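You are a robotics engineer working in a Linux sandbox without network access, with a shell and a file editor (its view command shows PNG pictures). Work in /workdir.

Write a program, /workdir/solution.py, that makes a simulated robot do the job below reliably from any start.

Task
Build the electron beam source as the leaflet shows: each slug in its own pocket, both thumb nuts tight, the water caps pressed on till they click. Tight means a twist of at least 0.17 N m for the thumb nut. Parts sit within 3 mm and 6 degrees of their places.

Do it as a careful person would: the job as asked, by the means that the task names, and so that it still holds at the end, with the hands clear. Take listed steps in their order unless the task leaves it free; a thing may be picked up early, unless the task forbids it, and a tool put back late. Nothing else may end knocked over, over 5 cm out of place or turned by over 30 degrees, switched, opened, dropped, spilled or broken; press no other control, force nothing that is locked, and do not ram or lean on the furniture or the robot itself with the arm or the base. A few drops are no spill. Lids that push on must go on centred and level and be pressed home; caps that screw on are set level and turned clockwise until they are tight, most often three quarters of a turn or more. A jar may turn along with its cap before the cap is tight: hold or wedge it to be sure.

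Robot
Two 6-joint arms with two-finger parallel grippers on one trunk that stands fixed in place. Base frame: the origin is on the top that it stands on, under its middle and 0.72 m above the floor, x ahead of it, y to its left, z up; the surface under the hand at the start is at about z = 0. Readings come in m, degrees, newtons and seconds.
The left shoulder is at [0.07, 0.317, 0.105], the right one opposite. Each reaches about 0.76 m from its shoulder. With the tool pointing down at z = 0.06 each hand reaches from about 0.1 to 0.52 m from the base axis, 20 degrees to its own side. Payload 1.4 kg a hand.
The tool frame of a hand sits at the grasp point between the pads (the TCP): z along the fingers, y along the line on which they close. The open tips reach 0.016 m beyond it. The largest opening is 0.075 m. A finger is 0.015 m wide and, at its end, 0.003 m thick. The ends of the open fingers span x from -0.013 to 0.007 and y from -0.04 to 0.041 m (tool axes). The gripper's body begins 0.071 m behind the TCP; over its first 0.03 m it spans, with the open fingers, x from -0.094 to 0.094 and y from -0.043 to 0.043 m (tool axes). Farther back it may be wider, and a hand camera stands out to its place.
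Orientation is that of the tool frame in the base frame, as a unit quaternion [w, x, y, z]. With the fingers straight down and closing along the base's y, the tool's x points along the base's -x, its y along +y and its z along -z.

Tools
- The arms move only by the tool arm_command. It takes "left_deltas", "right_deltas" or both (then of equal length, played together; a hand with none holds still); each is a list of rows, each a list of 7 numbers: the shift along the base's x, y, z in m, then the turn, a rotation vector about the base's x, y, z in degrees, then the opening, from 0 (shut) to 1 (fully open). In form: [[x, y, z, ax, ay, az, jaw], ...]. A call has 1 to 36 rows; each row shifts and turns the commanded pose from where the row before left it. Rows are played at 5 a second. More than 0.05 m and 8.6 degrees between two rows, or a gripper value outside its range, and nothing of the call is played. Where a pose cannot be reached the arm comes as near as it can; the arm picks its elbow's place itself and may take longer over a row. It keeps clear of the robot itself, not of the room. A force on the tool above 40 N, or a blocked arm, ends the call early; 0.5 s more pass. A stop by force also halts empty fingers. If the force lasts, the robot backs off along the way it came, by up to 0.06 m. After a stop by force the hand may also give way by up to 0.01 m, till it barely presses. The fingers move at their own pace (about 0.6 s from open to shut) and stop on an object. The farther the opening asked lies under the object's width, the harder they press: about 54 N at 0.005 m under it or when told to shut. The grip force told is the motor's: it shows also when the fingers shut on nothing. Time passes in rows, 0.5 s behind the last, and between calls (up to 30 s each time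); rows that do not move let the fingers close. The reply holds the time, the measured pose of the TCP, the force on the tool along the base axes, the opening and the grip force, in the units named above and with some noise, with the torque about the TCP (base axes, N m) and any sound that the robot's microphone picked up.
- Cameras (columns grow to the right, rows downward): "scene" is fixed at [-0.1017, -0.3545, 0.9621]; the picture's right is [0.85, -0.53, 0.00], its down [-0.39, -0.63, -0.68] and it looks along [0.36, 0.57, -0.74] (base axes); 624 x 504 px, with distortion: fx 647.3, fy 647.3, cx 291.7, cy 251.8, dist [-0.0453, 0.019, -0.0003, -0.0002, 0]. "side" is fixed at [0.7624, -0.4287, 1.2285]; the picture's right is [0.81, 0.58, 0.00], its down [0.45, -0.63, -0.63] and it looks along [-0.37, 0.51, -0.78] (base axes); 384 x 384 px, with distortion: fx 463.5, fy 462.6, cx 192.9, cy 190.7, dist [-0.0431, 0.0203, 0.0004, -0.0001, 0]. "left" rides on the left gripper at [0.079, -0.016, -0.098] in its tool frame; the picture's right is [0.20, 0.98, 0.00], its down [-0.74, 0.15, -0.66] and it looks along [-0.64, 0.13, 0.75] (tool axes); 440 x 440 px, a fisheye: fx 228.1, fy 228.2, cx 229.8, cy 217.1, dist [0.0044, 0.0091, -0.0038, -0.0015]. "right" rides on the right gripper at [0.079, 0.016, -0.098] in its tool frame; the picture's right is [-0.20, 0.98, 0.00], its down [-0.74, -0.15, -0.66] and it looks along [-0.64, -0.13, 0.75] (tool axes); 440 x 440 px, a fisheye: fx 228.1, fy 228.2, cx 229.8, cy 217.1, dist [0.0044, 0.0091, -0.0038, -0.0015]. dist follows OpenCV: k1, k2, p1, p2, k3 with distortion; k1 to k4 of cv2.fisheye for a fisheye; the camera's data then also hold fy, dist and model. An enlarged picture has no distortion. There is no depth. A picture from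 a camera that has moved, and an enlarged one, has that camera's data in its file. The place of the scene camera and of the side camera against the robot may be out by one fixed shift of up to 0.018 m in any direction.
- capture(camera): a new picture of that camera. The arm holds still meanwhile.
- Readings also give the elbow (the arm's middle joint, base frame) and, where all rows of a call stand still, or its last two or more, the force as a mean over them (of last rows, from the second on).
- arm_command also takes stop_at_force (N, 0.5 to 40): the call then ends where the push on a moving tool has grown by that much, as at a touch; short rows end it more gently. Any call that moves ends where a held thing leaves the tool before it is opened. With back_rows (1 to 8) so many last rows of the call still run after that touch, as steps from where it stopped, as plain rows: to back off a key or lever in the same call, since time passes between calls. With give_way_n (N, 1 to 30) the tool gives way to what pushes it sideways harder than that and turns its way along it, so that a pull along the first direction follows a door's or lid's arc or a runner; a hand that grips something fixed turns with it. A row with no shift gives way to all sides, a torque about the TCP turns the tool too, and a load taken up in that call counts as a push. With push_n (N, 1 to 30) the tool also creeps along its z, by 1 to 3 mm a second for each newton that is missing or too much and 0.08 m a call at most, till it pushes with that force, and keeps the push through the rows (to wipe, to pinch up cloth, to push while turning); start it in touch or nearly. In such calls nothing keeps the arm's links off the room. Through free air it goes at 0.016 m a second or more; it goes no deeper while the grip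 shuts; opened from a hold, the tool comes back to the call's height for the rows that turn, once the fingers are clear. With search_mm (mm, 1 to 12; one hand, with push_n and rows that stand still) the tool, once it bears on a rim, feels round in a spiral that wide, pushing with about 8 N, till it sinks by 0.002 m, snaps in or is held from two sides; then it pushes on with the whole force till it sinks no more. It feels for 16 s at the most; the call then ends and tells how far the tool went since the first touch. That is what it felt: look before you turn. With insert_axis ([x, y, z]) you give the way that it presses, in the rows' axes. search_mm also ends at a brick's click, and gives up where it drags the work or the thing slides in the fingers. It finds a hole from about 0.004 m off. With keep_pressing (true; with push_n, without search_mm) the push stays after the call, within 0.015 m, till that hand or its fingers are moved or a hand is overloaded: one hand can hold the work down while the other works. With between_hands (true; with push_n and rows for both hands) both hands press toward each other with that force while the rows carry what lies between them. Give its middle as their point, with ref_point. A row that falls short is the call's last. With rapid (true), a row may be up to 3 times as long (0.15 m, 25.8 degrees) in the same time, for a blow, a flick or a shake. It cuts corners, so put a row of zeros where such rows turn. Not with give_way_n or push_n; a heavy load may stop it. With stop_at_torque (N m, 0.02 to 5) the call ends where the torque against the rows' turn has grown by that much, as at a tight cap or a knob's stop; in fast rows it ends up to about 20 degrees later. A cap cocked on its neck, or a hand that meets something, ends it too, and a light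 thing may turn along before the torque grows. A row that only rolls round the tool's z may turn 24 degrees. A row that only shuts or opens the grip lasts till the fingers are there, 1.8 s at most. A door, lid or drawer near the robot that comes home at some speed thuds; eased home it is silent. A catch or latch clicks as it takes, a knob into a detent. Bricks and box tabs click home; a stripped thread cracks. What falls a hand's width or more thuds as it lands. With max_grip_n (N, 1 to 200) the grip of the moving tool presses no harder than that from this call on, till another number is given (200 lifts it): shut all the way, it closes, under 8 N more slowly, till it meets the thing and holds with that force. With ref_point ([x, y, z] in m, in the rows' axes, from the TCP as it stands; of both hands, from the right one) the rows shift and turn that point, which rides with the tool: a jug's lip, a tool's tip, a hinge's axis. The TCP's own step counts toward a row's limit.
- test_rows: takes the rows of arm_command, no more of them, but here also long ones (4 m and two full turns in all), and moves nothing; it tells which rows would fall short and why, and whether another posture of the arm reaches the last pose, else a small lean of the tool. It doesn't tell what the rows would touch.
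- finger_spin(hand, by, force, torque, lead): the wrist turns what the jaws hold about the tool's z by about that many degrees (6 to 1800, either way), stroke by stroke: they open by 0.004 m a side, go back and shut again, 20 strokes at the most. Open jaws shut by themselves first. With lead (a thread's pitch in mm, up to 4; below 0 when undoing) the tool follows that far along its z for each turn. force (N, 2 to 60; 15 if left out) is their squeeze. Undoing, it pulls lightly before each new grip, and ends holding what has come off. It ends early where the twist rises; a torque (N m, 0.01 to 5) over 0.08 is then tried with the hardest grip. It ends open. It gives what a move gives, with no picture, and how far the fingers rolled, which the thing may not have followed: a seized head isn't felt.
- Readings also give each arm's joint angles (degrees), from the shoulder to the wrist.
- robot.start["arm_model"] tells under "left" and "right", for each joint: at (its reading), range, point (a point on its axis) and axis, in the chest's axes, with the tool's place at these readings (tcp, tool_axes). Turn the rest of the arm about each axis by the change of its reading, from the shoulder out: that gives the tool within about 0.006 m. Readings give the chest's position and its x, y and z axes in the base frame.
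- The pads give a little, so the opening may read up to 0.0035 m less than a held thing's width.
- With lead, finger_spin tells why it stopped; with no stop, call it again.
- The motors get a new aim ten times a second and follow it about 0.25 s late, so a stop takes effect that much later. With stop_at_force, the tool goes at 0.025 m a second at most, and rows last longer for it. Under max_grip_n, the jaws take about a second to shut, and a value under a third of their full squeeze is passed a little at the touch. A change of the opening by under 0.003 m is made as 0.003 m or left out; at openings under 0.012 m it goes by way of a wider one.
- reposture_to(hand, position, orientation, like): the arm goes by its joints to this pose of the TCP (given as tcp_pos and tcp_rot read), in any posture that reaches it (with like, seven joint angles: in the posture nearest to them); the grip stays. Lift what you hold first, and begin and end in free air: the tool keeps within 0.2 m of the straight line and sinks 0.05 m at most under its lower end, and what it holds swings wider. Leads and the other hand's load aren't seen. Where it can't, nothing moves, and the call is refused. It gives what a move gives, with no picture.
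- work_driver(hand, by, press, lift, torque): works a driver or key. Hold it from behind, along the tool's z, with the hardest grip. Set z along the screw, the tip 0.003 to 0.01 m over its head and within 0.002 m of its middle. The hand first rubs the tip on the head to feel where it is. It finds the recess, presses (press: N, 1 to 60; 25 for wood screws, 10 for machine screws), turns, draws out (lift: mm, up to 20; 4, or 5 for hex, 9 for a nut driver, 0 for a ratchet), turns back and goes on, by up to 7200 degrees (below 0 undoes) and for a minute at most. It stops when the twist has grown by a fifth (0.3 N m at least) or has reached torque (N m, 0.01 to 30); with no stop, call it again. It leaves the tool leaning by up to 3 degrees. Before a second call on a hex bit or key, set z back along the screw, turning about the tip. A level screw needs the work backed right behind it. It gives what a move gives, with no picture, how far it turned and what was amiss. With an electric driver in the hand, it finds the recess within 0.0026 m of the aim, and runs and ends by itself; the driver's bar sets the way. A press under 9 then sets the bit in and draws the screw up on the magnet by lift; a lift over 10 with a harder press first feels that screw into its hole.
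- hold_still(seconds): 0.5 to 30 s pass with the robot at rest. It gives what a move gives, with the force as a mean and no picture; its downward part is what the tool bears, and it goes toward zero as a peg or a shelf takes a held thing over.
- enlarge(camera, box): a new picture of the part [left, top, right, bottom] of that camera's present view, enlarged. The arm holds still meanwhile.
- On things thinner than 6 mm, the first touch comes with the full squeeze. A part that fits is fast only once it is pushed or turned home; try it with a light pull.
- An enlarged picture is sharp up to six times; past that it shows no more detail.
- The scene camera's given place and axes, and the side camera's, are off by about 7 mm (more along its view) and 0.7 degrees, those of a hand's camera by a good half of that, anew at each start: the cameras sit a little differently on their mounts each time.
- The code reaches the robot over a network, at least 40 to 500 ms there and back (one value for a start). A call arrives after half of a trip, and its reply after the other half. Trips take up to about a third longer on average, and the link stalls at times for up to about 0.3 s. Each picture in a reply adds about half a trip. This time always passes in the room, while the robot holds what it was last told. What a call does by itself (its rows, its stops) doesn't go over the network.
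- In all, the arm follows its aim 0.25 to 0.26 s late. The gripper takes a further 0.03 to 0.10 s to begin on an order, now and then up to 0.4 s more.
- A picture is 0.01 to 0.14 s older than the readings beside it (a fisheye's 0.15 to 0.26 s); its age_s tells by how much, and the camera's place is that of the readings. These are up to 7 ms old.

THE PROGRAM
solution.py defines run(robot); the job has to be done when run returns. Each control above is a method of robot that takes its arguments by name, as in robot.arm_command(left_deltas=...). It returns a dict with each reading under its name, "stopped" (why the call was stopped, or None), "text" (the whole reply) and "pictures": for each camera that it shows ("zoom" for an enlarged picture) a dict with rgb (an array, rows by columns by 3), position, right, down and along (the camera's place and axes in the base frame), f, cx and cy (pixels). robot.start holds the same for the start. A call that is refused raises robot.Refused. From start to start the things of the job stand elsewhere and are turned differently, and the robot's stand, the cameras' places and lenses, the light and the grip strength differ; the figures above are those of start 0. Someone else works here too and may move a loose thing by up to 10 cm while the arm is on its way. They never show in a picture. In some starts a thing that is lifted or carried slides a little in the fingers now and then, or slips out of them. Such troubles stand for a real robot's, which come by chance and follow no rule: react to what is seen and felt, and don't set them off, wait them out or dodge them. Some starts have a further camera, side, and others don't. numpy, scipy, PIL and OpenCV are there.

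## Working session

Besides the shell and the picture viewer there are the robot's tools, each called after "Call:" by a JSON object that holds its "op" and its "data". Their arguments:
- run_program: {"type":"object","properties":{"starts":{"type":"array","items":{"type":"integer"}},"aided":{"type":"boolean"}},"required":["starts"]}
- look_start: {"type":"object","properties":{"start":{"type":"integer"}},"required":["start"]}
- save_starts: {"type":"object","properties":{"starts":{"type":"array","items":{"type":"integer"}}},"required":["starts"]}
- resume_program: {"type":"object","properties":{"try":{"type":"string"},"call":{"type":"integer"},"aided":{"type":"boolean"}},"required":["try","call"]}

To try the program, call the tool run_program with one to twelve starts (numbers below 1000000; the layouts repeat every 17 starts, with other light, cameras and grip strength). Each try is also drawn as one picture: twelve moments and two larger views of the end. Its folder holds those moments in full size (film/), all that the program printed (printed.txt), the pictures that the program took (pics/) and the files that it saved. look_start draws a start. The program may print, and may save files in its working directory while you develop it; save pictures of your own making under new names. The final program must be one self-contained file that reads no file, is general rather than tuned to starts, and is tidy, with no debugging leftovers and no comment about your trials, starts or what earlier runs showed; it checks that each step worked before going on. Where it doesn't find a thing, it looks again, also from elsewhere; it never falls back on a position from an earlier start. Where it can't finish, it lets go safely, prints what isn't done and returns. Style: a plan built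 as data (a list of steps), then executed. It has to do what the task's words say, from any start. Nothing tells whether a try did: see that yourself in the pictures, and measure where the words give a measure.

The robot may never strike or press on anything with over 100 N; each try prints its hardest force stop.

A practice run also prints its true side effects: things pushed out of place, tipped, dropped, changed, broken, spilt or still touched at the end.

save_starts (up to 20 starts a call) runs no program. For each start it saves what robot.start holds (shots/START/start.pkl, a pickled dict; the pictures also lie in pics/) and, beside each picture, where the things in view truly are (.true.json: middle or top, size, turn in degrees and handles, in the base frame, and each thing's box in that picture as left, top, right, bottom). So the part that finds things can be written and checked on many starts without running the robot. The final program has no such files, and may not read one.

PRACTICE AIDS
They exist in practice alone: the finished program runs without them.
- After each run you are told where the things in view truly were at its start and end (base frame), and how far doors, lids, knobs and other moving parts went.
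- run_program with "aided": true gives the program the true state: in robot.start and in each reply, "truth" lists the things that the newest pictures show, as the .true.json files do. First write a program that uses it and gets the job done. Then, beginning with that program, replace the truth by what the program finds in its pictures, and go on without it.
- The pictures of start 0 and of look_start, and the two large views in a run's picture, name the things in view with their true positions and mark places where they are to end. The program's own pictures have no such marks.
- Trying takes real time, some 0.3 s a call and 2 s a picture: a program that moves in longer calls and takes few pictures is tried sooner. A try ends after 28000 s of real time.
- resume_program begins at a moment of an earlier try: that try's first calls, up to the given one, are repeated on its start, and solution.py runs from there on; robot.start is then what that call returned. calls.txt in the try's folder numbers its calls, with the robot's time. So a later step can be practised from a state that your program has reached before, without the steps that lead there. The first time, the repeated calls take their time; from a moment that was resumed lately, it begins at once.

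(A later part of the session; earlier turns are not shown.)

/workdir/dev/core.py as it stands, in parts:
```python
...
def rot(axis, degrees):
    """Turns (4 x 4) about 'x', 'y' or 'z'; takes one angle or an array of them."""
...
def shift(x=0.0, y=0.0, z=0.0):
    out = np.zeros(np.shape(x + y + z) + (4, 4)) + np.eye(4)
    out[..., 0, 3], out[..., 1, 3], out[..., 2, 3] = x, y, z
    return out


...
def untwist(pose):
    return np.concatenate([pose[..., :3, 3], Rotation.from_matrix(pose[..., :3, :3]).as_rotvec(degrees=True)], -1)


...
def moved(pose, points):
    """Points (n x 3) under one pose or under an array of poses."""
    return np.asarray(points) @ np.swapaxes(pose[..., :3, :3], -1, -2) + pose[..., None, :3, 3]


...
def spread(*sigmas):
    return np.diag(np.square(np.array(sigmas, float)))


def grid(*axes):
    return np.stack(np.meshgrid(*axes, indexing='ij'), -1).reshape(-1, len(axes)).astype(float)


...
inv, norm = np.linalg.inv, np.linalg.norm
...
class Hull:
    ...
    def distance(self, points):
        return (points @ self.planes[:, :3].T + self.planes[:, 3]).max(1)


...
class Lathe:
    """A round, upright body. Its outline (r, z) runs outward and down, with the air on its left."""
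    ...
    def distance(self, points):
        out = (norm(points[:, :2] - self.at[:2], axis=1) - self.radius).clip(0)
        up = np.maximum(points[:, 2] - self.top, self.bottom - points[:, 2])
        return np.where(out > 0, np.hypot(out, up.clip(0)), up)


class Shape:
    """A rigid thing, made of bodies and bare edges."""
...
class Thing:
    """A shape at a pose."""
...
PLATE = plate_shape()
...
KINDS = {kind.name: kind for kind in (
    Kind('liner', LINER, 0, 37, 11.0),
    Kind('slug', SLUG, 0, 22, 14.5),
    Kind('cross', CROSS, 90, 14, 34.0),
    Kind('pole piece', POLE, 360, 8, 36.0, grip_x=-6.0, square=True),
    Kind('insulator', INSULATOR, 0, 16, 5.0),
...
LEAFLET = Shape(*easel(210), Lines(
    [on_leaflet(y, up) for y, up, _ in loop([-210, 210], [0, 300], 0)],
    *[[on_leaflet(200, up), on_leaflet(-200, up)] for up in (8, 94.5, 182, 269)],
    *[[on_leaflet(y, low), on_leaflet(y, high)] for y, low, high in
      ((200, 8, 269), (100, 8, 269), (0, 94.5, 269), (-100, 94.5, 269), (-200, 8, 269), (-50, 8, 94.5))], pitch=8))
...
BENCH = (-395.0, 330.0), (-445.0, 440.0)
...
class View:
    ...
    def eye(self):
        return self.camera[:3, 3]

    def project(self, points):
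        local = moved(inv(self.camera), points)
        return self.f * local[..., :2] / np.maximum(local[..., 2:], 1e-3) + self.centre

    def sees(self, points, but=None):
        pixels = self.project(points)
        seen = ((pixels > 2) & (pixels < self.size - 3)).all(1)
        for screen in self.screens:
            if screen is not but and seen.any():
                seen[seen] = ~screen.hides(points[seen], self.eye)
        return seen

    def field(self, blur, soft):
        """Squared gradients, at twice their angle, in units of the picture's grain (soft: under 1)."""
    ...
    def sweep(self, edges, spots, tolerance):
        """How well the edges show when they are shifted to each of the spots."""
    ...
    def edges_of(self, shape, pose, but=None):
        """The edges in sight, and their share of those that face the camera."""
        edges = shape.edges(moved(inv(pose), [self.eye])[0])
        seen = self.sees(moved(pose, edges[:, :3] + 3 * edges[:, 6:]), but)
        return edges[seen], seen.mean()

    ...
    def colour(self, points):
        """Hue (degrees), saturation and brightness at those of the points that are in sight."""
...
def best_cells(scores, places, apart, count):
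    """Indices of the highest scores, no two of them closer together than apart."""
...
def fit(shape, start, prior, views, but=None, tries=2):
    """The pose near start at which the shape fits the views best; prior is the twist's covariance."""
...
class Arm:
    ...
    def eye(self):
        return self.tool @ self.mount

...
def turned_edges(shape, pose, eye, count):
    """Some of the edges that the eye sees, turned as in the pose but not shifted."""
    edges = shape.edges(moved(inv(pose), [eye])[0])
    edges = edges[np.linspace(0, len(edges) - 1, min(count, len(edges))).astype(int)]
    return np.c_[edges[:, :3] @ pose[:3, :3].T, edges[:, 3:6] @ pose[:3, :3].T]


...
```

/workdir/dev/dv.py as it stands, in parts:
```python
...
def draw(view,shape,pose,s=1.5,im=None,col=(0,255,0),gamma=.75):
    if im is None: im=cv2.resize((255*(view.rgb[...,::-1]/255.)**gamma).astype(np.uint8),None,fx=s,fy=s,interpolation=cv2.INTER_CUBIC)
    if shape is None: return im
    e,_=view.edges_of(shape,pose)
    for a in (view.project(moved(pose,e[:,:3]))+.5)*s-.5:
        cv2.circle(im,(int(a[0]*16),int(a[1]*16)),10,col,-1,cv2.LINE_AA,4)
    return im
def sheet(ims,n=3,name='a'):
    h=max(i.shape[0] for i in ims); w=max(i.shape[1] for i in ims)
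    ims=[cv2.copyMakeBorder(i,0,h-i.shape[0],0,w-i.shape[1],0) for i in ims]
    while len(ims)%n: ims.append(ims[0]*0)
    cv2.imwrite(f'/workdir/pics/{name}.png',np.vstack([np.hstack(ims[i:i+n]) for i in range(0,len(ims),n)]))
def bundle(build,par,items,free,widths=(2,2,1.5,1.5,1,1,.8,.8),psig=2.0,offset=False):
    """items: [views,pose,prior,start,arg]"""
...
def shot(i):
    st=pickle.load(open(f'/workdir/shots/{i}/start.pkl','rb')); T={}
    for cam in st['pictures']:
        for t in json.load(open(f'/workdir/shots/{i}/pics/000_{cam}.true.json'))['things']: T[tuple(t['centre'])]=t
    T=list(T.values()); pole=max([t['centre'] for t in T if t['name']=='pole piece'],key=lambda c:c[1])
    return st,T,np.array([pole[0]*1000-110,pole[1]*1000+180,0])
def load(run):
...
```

View /workdir/pics/a.png

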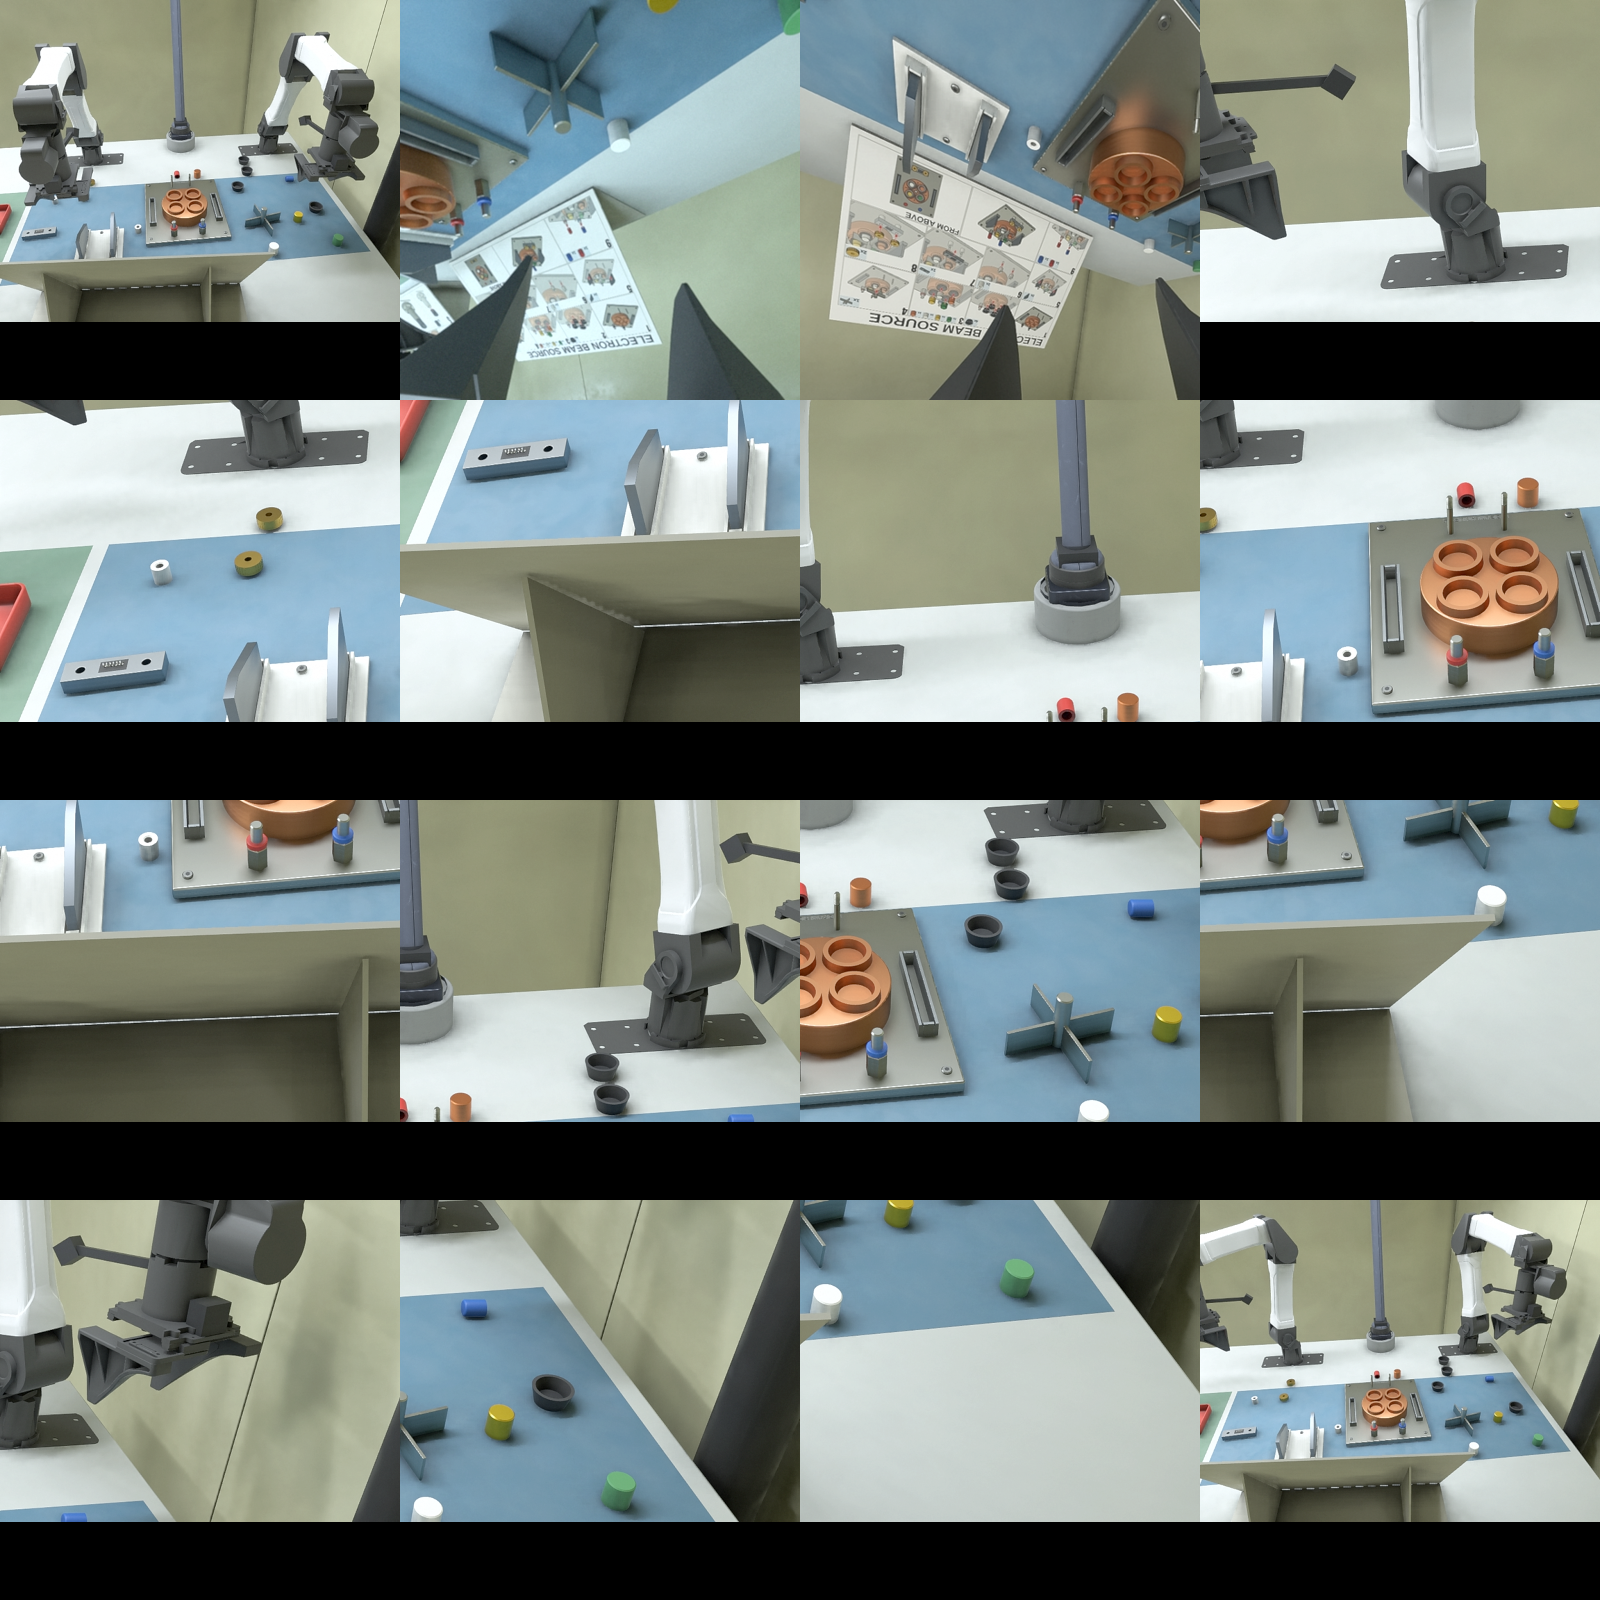

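```bash
cd /workdir/dev; cat > t.py <<'E'
from dv import *
def find_leaflet(views):
    spots = grid(np.arange(150, 420, 4), np.arange(-380, 380, 5), [0])
    starts=[]
    for view in views:
      best=[]
      for turn in np.arange(-24, 25, 3):
        pose=shift(220) @ rot('z', turn)
        scores = view.sweep(turned_edges(LEAFLET, pose, view.eye, 150), spots, 3)
        best.append((scores.max(), shift(*spots[scores.argmax()]) @ rot('z', turn)))
      best.sort(key=lambda b:-b[0])
      for s,p in best[:1]:
        f=fit(LEAFLET,p,spread(6,6,2,.5,.5,2),[view])
        print('  ',view.tag,round(s,2),untwist(f.pose),round(f.score,2),round(f.share,2))
for r in ['008_start0','008_start11','008_start1','008_start5']:
    V,T,O=load(r); t=time.time()
    find_leaflet([v for v in V if v.tag in('leaflet','whole')]); print(r,time.time()-t)
E
python t.py
```

```text
   whole 0.7 [202.38  93.55  -1.03  -0.     0.07   2.9 ] 0.8 1.0
   whole 0.62 [201.27  94.16   3.01   0.4    0.6    3.11] 0.63 0.99
   leaflet 0.62 [203.67  93.81  -0.44  -0.15  -0.3    3.03] 0.78 0.92
   leaflet 0.6 [199.01  85.72  -6.63  -0.31  -0.24   2.34] 0.69 0.91
   whole 0.7 [202.31  93.45  -0.98  -0.     0.06   2.91] 0.8 1.0
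008_start0 4.111716032028198
   whole 0.7 [214.  20.   0.   0.   0.   6.] 0.0 0.0
   whole 0.5 [216.44  23.3    2.69   0.4    0.21   3.92] 0.65 0.91
   leaflet 0.55 [215.11  29.17  -6.17   0.33   0.13   4.26] 0.72 0.95
   leaflet 0.62 [218.48  20.19  -1.23  -0.39  -0.38   3.77] 0.77 0.95
   whole 0.71 [214.  20.   0.   0.   0.   6.] 0.0 0.0
008_start11 3.4331626892089844
   whole 0.93 [225.94 -31.36  -0.15  -0.12   0.03   3.25] 0.94 1.0
   whole 0.46 [217.15 -39.08  -2.73   0.01  -0.13   0.2 ] 0.47 0.95
   leaflet 0.51 [220.96 -42.07   1.41  -0.1    0.42   4.05] 0.68 0.81
   leaflet 0.5 [225.36 -44.77  -4.42   0.34  -0.35   3.41] 0.75 0.79
   whole 0.93 [226.43 -32.97   1.    -0.02  -0.19   2.43] 0.66 1.0
008_start1 3.038407564163208
   whole 0.87 [240.62 -44.86   0.13   0.06  -0.07  -4.83] 0.58 1.0
   leaflet 0.52 [ 232.54 -113.86   -5.81    0.05    0.03   -3.74] 0.71 0.8
   leaflet 0.65 [ 235.31 -118.2    -0.01    0.4    -0.44   -3.66] 0.78 0.94
   whole 0.89 [240.62 -44.86   0.13   0.06  -0.07  -4.81] 0.58 1.0
008_start5 2.2144968509674072
```

```bash
cd /workdir/dev; cat > t2.py <<'E'
from dv import *
def rests(kind):
    if kind.name=='cap': return [(shift(z=9)@rot('y',90)@shift(z=-12),np.arange(0,360,20)),(shift(),[0])]
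    step={'cross':6,'emitter':5,'pole piece':5}.get(kind.name)
    return [(shift(z=5*(kind.name=='pole piece')),np.arange(0,kind.repeat,step) if step else [0])]
def prior_at(pose,xy,z,tilt,turn):
    R=np.kron(np.eye(2),pose[:3,:3]); return R.T@spread(xy,xy,z,tilt,tilt,turn)@R
def detect(view):
    cells=grid(np.arange(*BENCH[0],10),np.arange(*BENCH[1],10),[8])
    cells=cells[view.sees(cells)]; cells=cells[PLATE.bodies[0].distance(cells)>3]
    if not len(cells): return []
    scale=view.f/np.median(norm(cells-view.eye,axis=1))
    busy=cv2.blur(norm(view.field(1.2*scale,True),axis=2),(int(20*scale),)*2); px=view.project(cells).astype(int)
    n0=len(cells); cells=cells[busy[px[:,1],px[:,0]]>.12]
    if not len(cells): return []
    spots=(cells[:,None]*[1,1,0]+grid(*[np.arange(-3.75,4,2.5)]*2,[0])).reshape(-1,3); mid=shift(*spots.mean(0))
    out=[]
    for kind in KINDS.values():
        for rest,turns in rests(kind):
            sc=np.array([view.sweep(turned_edges(kind.shape,mid@rot('z',t)@rest,view.eye,70)+np.r_[rest[:3,3]@rot('z',t)[:3,:3].T,0,0,0],spots,1.2) for t in turns])
            for k in best_cells(sc.max(0),spots,15,3):
                if sc[:,k].max()>.25: out.append((sc[:,k].max(),kind,shift(*spots[k])@rot('z',turns[sc[:,k].argmax()])@rest))
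    return out
for r in sys.argv[1:]:
    V,T,O=load(r); t=time.time(); rows=[]
    for j,v in enumerate(V):
        if v.tag!='tile': continue
        for s,kind,p in detect(v):
            f=fit(kind.shape,p,prior_at(p,3,.7,.5,5),[v],tries=1); th=Thing(kind.shape,f.pose); m=th.middle
            e,_=v.edges_of(kind.shape,f.pose); c=v.colour(m+.6*(moved(f.pose,e[:,:3])-m)) if len(e) else None
            tt=min(T,key=lambda t:norm(t['p'][:2]-m[:2])); d=norm(tt['p'][:2]-m[:2])
            if f.score>.4: rows.append((tt['name'] if d<25 else 'none',tuple(tt['p'][:2].round()) if d<25 else tuple((m[:2]/30).round()*30),-f.score,f'{kind.name}{"L" if abs(p[2,2])<.5 else ""} {s:.2f}/{f.score:.2f} sh{f.share:.1f} d{d:.1f} {c}'))
    rows.sort(); last=None;n=0
    for a,b,_,c in rows:
        if (a,b)!=last: print('\n'+a[:9],int(b[0]),int(b[1]),end=': '); n=0;seen=set()
        last=(a,b)
        if c.split()[0] not in seen and len(seen)<3: print(c if not seen else ' '.join(c.split()[:2]),end=' | '); seen.add(c.split()[0])
    print('\n',r,time.time()-t)
E
python t2.py 008_start5 008_start0
```

```text
alumina s 172 193: slug 0.82/0.77 sh1.0 d0.6 [163.33   0.04   0.99] | nut 0.52/0.46 | capL 0.54/0.46 | 
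ceramic i -74 -356: insulator 0.62/0.84 sh1.0 d3.2 [195.65   0.16   0.56] | capL 0.55/0.44 | cap 0.68/0.43 | 
ceramic i 67 -124: insulator 0.85/0.78 sh1.0 d1.0 [197.65   0.13   0.53] | cap 0.81/0.57 | capL 0.59/0.41 | 
chromia s 163 356: slug 0.80/0.84 sh1.0 d0.8 [132.38   0.43   0.58] | capL 0.48/0.49 | cap 0.60/0.43 | 
copper sl -150 57: slug 0.67/0.84 sh0.9 d0.8 [21.35  0.68  0.6 ] | capL 0.64/0.67 | cap 0.70/0.55 | 
crucible  -211 219: liner 0.81/0.80 sh1.0 d2.2 [180.     0.06   0.15] | nut 0.48/0.45 | 
crucible  -150 214: liner 0.84/0.85 sh1.0 d1.4 [204.     0.14   0.15] | nut 0.42/0.48 | slug 0.47/0.46 | 
crucible  -75 166: liner 0.82/0.92 sh1.0 d0.8 [195.     0.11   0.14] | nut 0.47/0.47 | slug 0.52/0.41 | 
crucible  40 355: liner 0.84/0.91 sh1.0 d1.0 [210.     0.11   0.14] | 
divider c 73 197: cross 0.74/0.77 sh1.0 d0.3 [195.24   0.33   0.38] | 
emitter b 51 -368: emitter 0.80/0.86 sh1.0 d0.5 [201.18   0.09   0.75] | 
nitride s 74 292: slug 0.63/0.83 sh0.6 d0.5 [64.29  0.75  0.36] | capL 0.67/0.57 | cap 0.57/0.55 | 
none -390 -300: liner 0.47/0.40 sh1.0 d246.2 [180.     0.08   0.2 ] | 
none -390 270: pole piece 0.58/0.55 sh1.0 d193.5 [66.    0.26  0.31] | 
none -360 360: capL 0.47/0.44 sh1.0 d210.5 [100.     0.11   0.11] | pole piece | 
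none -330 -300: pole piece 0.59/0.50 sh1.0 d171.4 [195.     0.1    0.16] | 
none -330 330: insulator 0.31/0.41 sh1.0 d168.7 [140.     0.08   0.15] | 
none -330 360: slug 0.40/0.46 sh1.0 d172.9 [120.     0.07   0.17] | cap 0.45/0.41 | 
none -330 390: capL 0.42/0.53 sh1.0 d198.8 [112.94   0.05   0.62] | 
none -300 -330: capL 0.50/0.55 sh1.0 d145.7 [186.67   0.06   0.32] | 
none -300 -300: pole piece 0.55/0.47 sh1.0 d164.5 [180.     0.05   0.31] | 
none -300 330: pole piece 0.51/0.44 sh1.0 d150.9 [160.     0.08   0.14] | 
none -240 300: nut 0.30/0.51 sh0.7 d97.4 [160.     0.06   0.18] | 
none -180 210: liner 0.51/0.42 sh1.0 d28.9 [110.     0.06   0.18] | 
none -150 0: capL 0.86/0.78 sh0.9 d62.8 [358.72   0.56   0.33] | cap 0.58/0.58 | insulator 0.48/0.53 | 
none -120 0: liner 0.42/0.40 sh0.7 d68.3 [180.     0.05   0.73] | 
none -90 330: nut 0.65/0.56 sh1.0 d130.9 [219.81   0.74   0.56] | capL 0.53/0.47 | 
none 30 210: insulator 0.50/0.50 sh1.0 d37.7 [188.18   0.22   0.38] | 
none 60 240: liner 0.33/0.41 sh0.7 d29.6 [190.43   0.45   0.2 ] | 
none 90 -180: pole piece 0.68/0.59 sh1.0 d27.2 [207.27   0.2    0.66] | 
none 150 -180: capL 0.59/0.49 sh1.0 d29.1 [142.5    0.05   0.65] | 
none 270 30: pole piece 0.71/0.44 sh1.0 d205.5 [67.5   0.18  0.34] | emitter 0.38/0.42 | 
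none 300 0: pole piece 0.63/0.53 sh0.9 d218.1 [63.75  0.21  0.29] | 
pole piec 110 -250: pole piece 0.68/0.77 sh1.0 d0.3 [180.     0.09   0.5 ] | 
pole piec 110 -180: pole piece 0.61/0.93 sh0.7 d1.5 [208.47   0.14   0.8 ] | emitter 0.47/0.44 | capL 0.54/0.40 | 
thumb nut -149 -266: nut 0.51/0.93 sh0.6 d1.6 [44.31  0.6   0.43] | capL 0.65/0.55 | slug 0.62/0.41 | 
thumb nut -79 -277: nut 0.91/0.91 sh1.0 d0.5 [44.83  0.62  0.55] | capL 0.65/0.54 | 
 008_start5 53.00774598121643

alumina s -142 114: slug 0.84/0.81 sh1.0 d0.6 [51.43  0.08  0.68] | capL 0.52/0.59 | cap 0.64/0.48 | 
ceramic i -40 -346: insulator 0.94/0.83 sh1.0 d0.4 [45.    0.05  0.69] | cap 0.84/0.56 | nut 0.63/0.42 | 
ceramic i 44 -433: insulator 0.70/0.82 sh1.0 d1.0 [42.86  0.05  0.81] | cap 0.70/0.58 | 
chromia s -2 133: slug 0.87/0.84 sh1.0 d1.0 [127.38   0.47   0.54] | capL 0.61/0.57 | 
copper sl -30 324: slug 0.92/0.88 sh0.7 d0.5 [23.12  0.78  0.48] | capL 0.70/0.56 | nut 0.56/0.54 | 
crucible  -146 -39: liner 0.87/0.94 sh1.0 d0.4 [210.     0.02   0.17] | slug 0.49/0.49 | nut 0.54/0.49 | 
crucible  107 285: liner 0.86/0.90 sh1.0 d1.2 [210.     0.07   0.11] | slug 0.49/0.41 | 
divider c -36 231: cross 0.65/0.82 sh1.0 d0.5 [195.65   0.33   0.27] | 
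emitter b 140 -90: emitter 0.43/0.96 sh0.5 d1.4 [75.    0.05  0.29] | 
nitride s 40 338: slug 0.90/0.83 sh1.0 d0.8 [46.05  0.86  0.39] | cap 0.82/0.45 | 
none -150 -210: capL 0.75/0.62 sh1.0 d110.2 [3.   0.73 0.64] | nut 0.56/0.49 | slug 0.63/0.47 | 
none -120 60: pole piece 0.50/0.41 sh1.0 d65.0 [198.     0.34   0.35] | 
none 150 -120: capL 0.51/0.46 sh1.0 d29.9 [84.    0.07  0.3 ] | slug 0.39/0.41 | 
none 150 420: pole piece 0.49/0.46 sh1.0 d136.7 [57.07  0.23  0.35] | 
none 150 450: pole piece 0.47/0.54 sh1.0 d137.0 [60.    0.23  0.34] | 
none 180 -240: capL 0.40/0.57 sh1.0 d58.2 [204.     0.22   0.27] | 
none 210 240: emitter 0.37/0.47 sh1.0 d97.1 [35.    0.14  0.5 ] | 
none 210 270: cap 0.28/0.62 sh0.7 d90.9 [31.67  0.18  0.4 ] | insulator 0.32/0.61 | nut 0.29/0.52 | 
none 210 300: capL 0.54/0.65 sh1.0 d107.1 [39.31  0.23  0.49] | cap 0.31/0.47 | slug 0.36/0.47 | 
none 240 -90: pole piece 0.55/0.43 sh1.0 d115.7 [51.43  0.09  0.62] | 
none 240 0: capL 0.51/0.69 sh0.8 d142.6 [26.36  0.33  0.39] | liner 0.36/0.40 | 
none 270 -90: pole piece 0.63/0.45 sh1.0 d119.5 [51.11  0.09  0.6 ] | 
none 270 -30: cap 0.41/0.59 sh0.8 d138.2 [23.39  0.32  0.36] | 
none 270 0: insulator 0.34/0.75 sh0.3 d146.3 [36.    0.31  0.35] | cap 0.27/0.71 | nut 0.44/0.63 | 
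none 270 150: nut 0.39/0.59 sh1.0 d204.2 [26.18  0.51  0.42] | 
none 300 30: capL 0.33/0.49 sh0.9 d212.5 [51.43  0.07  0.78] | 
none 300 270: pole piece 0.49/0.50 sh1.0 d184.2 [47.14  0.07  0.74] | 
none 300 300: capL 0.64/0.55 sh1.0 d183.7 [154.29   0.04   0.65] | insulator 0.27/0.41 | 
none 300 330: capL 0.64/0.51 sh1.0 d184.9 [160.     0.04   0.64] | 
none 330 390: pole piece 0.45/0.48 sh1.0 d238.4 [50.77  0.07  0.71] | cap 0.30/0.41 | 
pole piec 110 -250: pole piece 0.58/0.84 sh0.8 d0.9 [201.82   0.15   0.28] | emitter 0.45/0.45 | 
pole piec 110 -180: pole piece 0.71/0.77 sh1.0 d3.0 [165.     0.05   0.31] | 
thumb nut -28 -219: nut 0.93/0.95 sh1.0 d0.9 [42.16  0.68  0.43] | capL 0.59/0.51 | 
thumb nut 162 -340: nut 0.97/0.96 sh1.0 d1.0 [43.28  0.74  0.32] | 
 008_start0 30.266560316085815
```

```bash
cd /workdir/dev; cat > t3.py <<'E'
from dv import *
ims=[];items=[]
def build(g,a=None): return Shape(Lathe([(0,g['h']),(g['r']-g['c'],g['h']),(g['r'],g['h']-g['c']),(g['r'],0),(g['ri'],0),(g['ri'],15),(0,15)],pitch=1.01))
par=dict(r=9,h=22,c=1,ri=5.3)
for r in ['008_start0','008_start11','008_start1','008_start5']:
    V,T,O=load(r)
    for v in V:
        if v.tag not in('tile','plate'): continue
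        hsv=cv2.cvtColor(v.rgb.astype(np.float32)/255,cv2.COLOR_RGB2HSV)
        for m in (((hsv[...,0]<10)|(hsv[...,0]>345))&(hsv[...,1]>.55),(hsv[...,0]>212)&(hsv[...,0]<250)&(hsv[...,1]>.6)):
            n,l,s,c=cv2.connectedComponentsWithStats(m.astype(np.uint8))
            for k in range(1,n):
                d=v.camera[:3,:3]@np.r_[(c[k]-v.centre)/v.f,1]; p=v.eye+d*(9-v.eye[2])/d[2]; sc=v.f/norm(p-v.eye)
                if 200<s[k,4]/sc**2<700 and PLATE.distance(p[None])[0]>10 and p[0]<190 and abs(p[1])<440 and sc>1.3 and v.sees(p+grid([-18,18],[-18,18],[0])).all():
                    S=build(par); fs=[fit(S,q,np.kron(np.eye(2),q[:3,:3]).T@spread(3,3,.5,.3,.3,15)@np.kron(np.eye(2),q[:3,:3]),[v]) for q in [shift(*p)@rot('z',t)@rot('y',90)@shift(z=-11) for t in range(0,360,30)]]
                    f=max(fs,key=lambda f:f.score); items.append([[v],f.pose,np.kron(np.eye(2),f.pose[:3,:3]).T@spread(3,3,1,.3,.3,15)@np.kron(np.eye(2),f.pose[:3,:3]),f.pose,0,c[k],sc])
its=[i[:5] for i in items]
par=bundle(build,par,its,list(par))
for it,it0 in zip(its,items):
    v=it[0][0]; c,sc=it0[5:]; z=240/(44*sc)
    for im in (draw(v,None,None,z),draw(v,build(par),it[1],z)):
        ims.append(cv2.getRectSubPix(im,(240,240),tuple(map(float,c*z))))
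sheet(ims[:36],6)
E
python t3.py
```

```text
score 0.783 off [ 0. -0.] r=8.52(0.03) h=21.80(0.06) c=0.19(0.05) ri=7.30(0.12)
```

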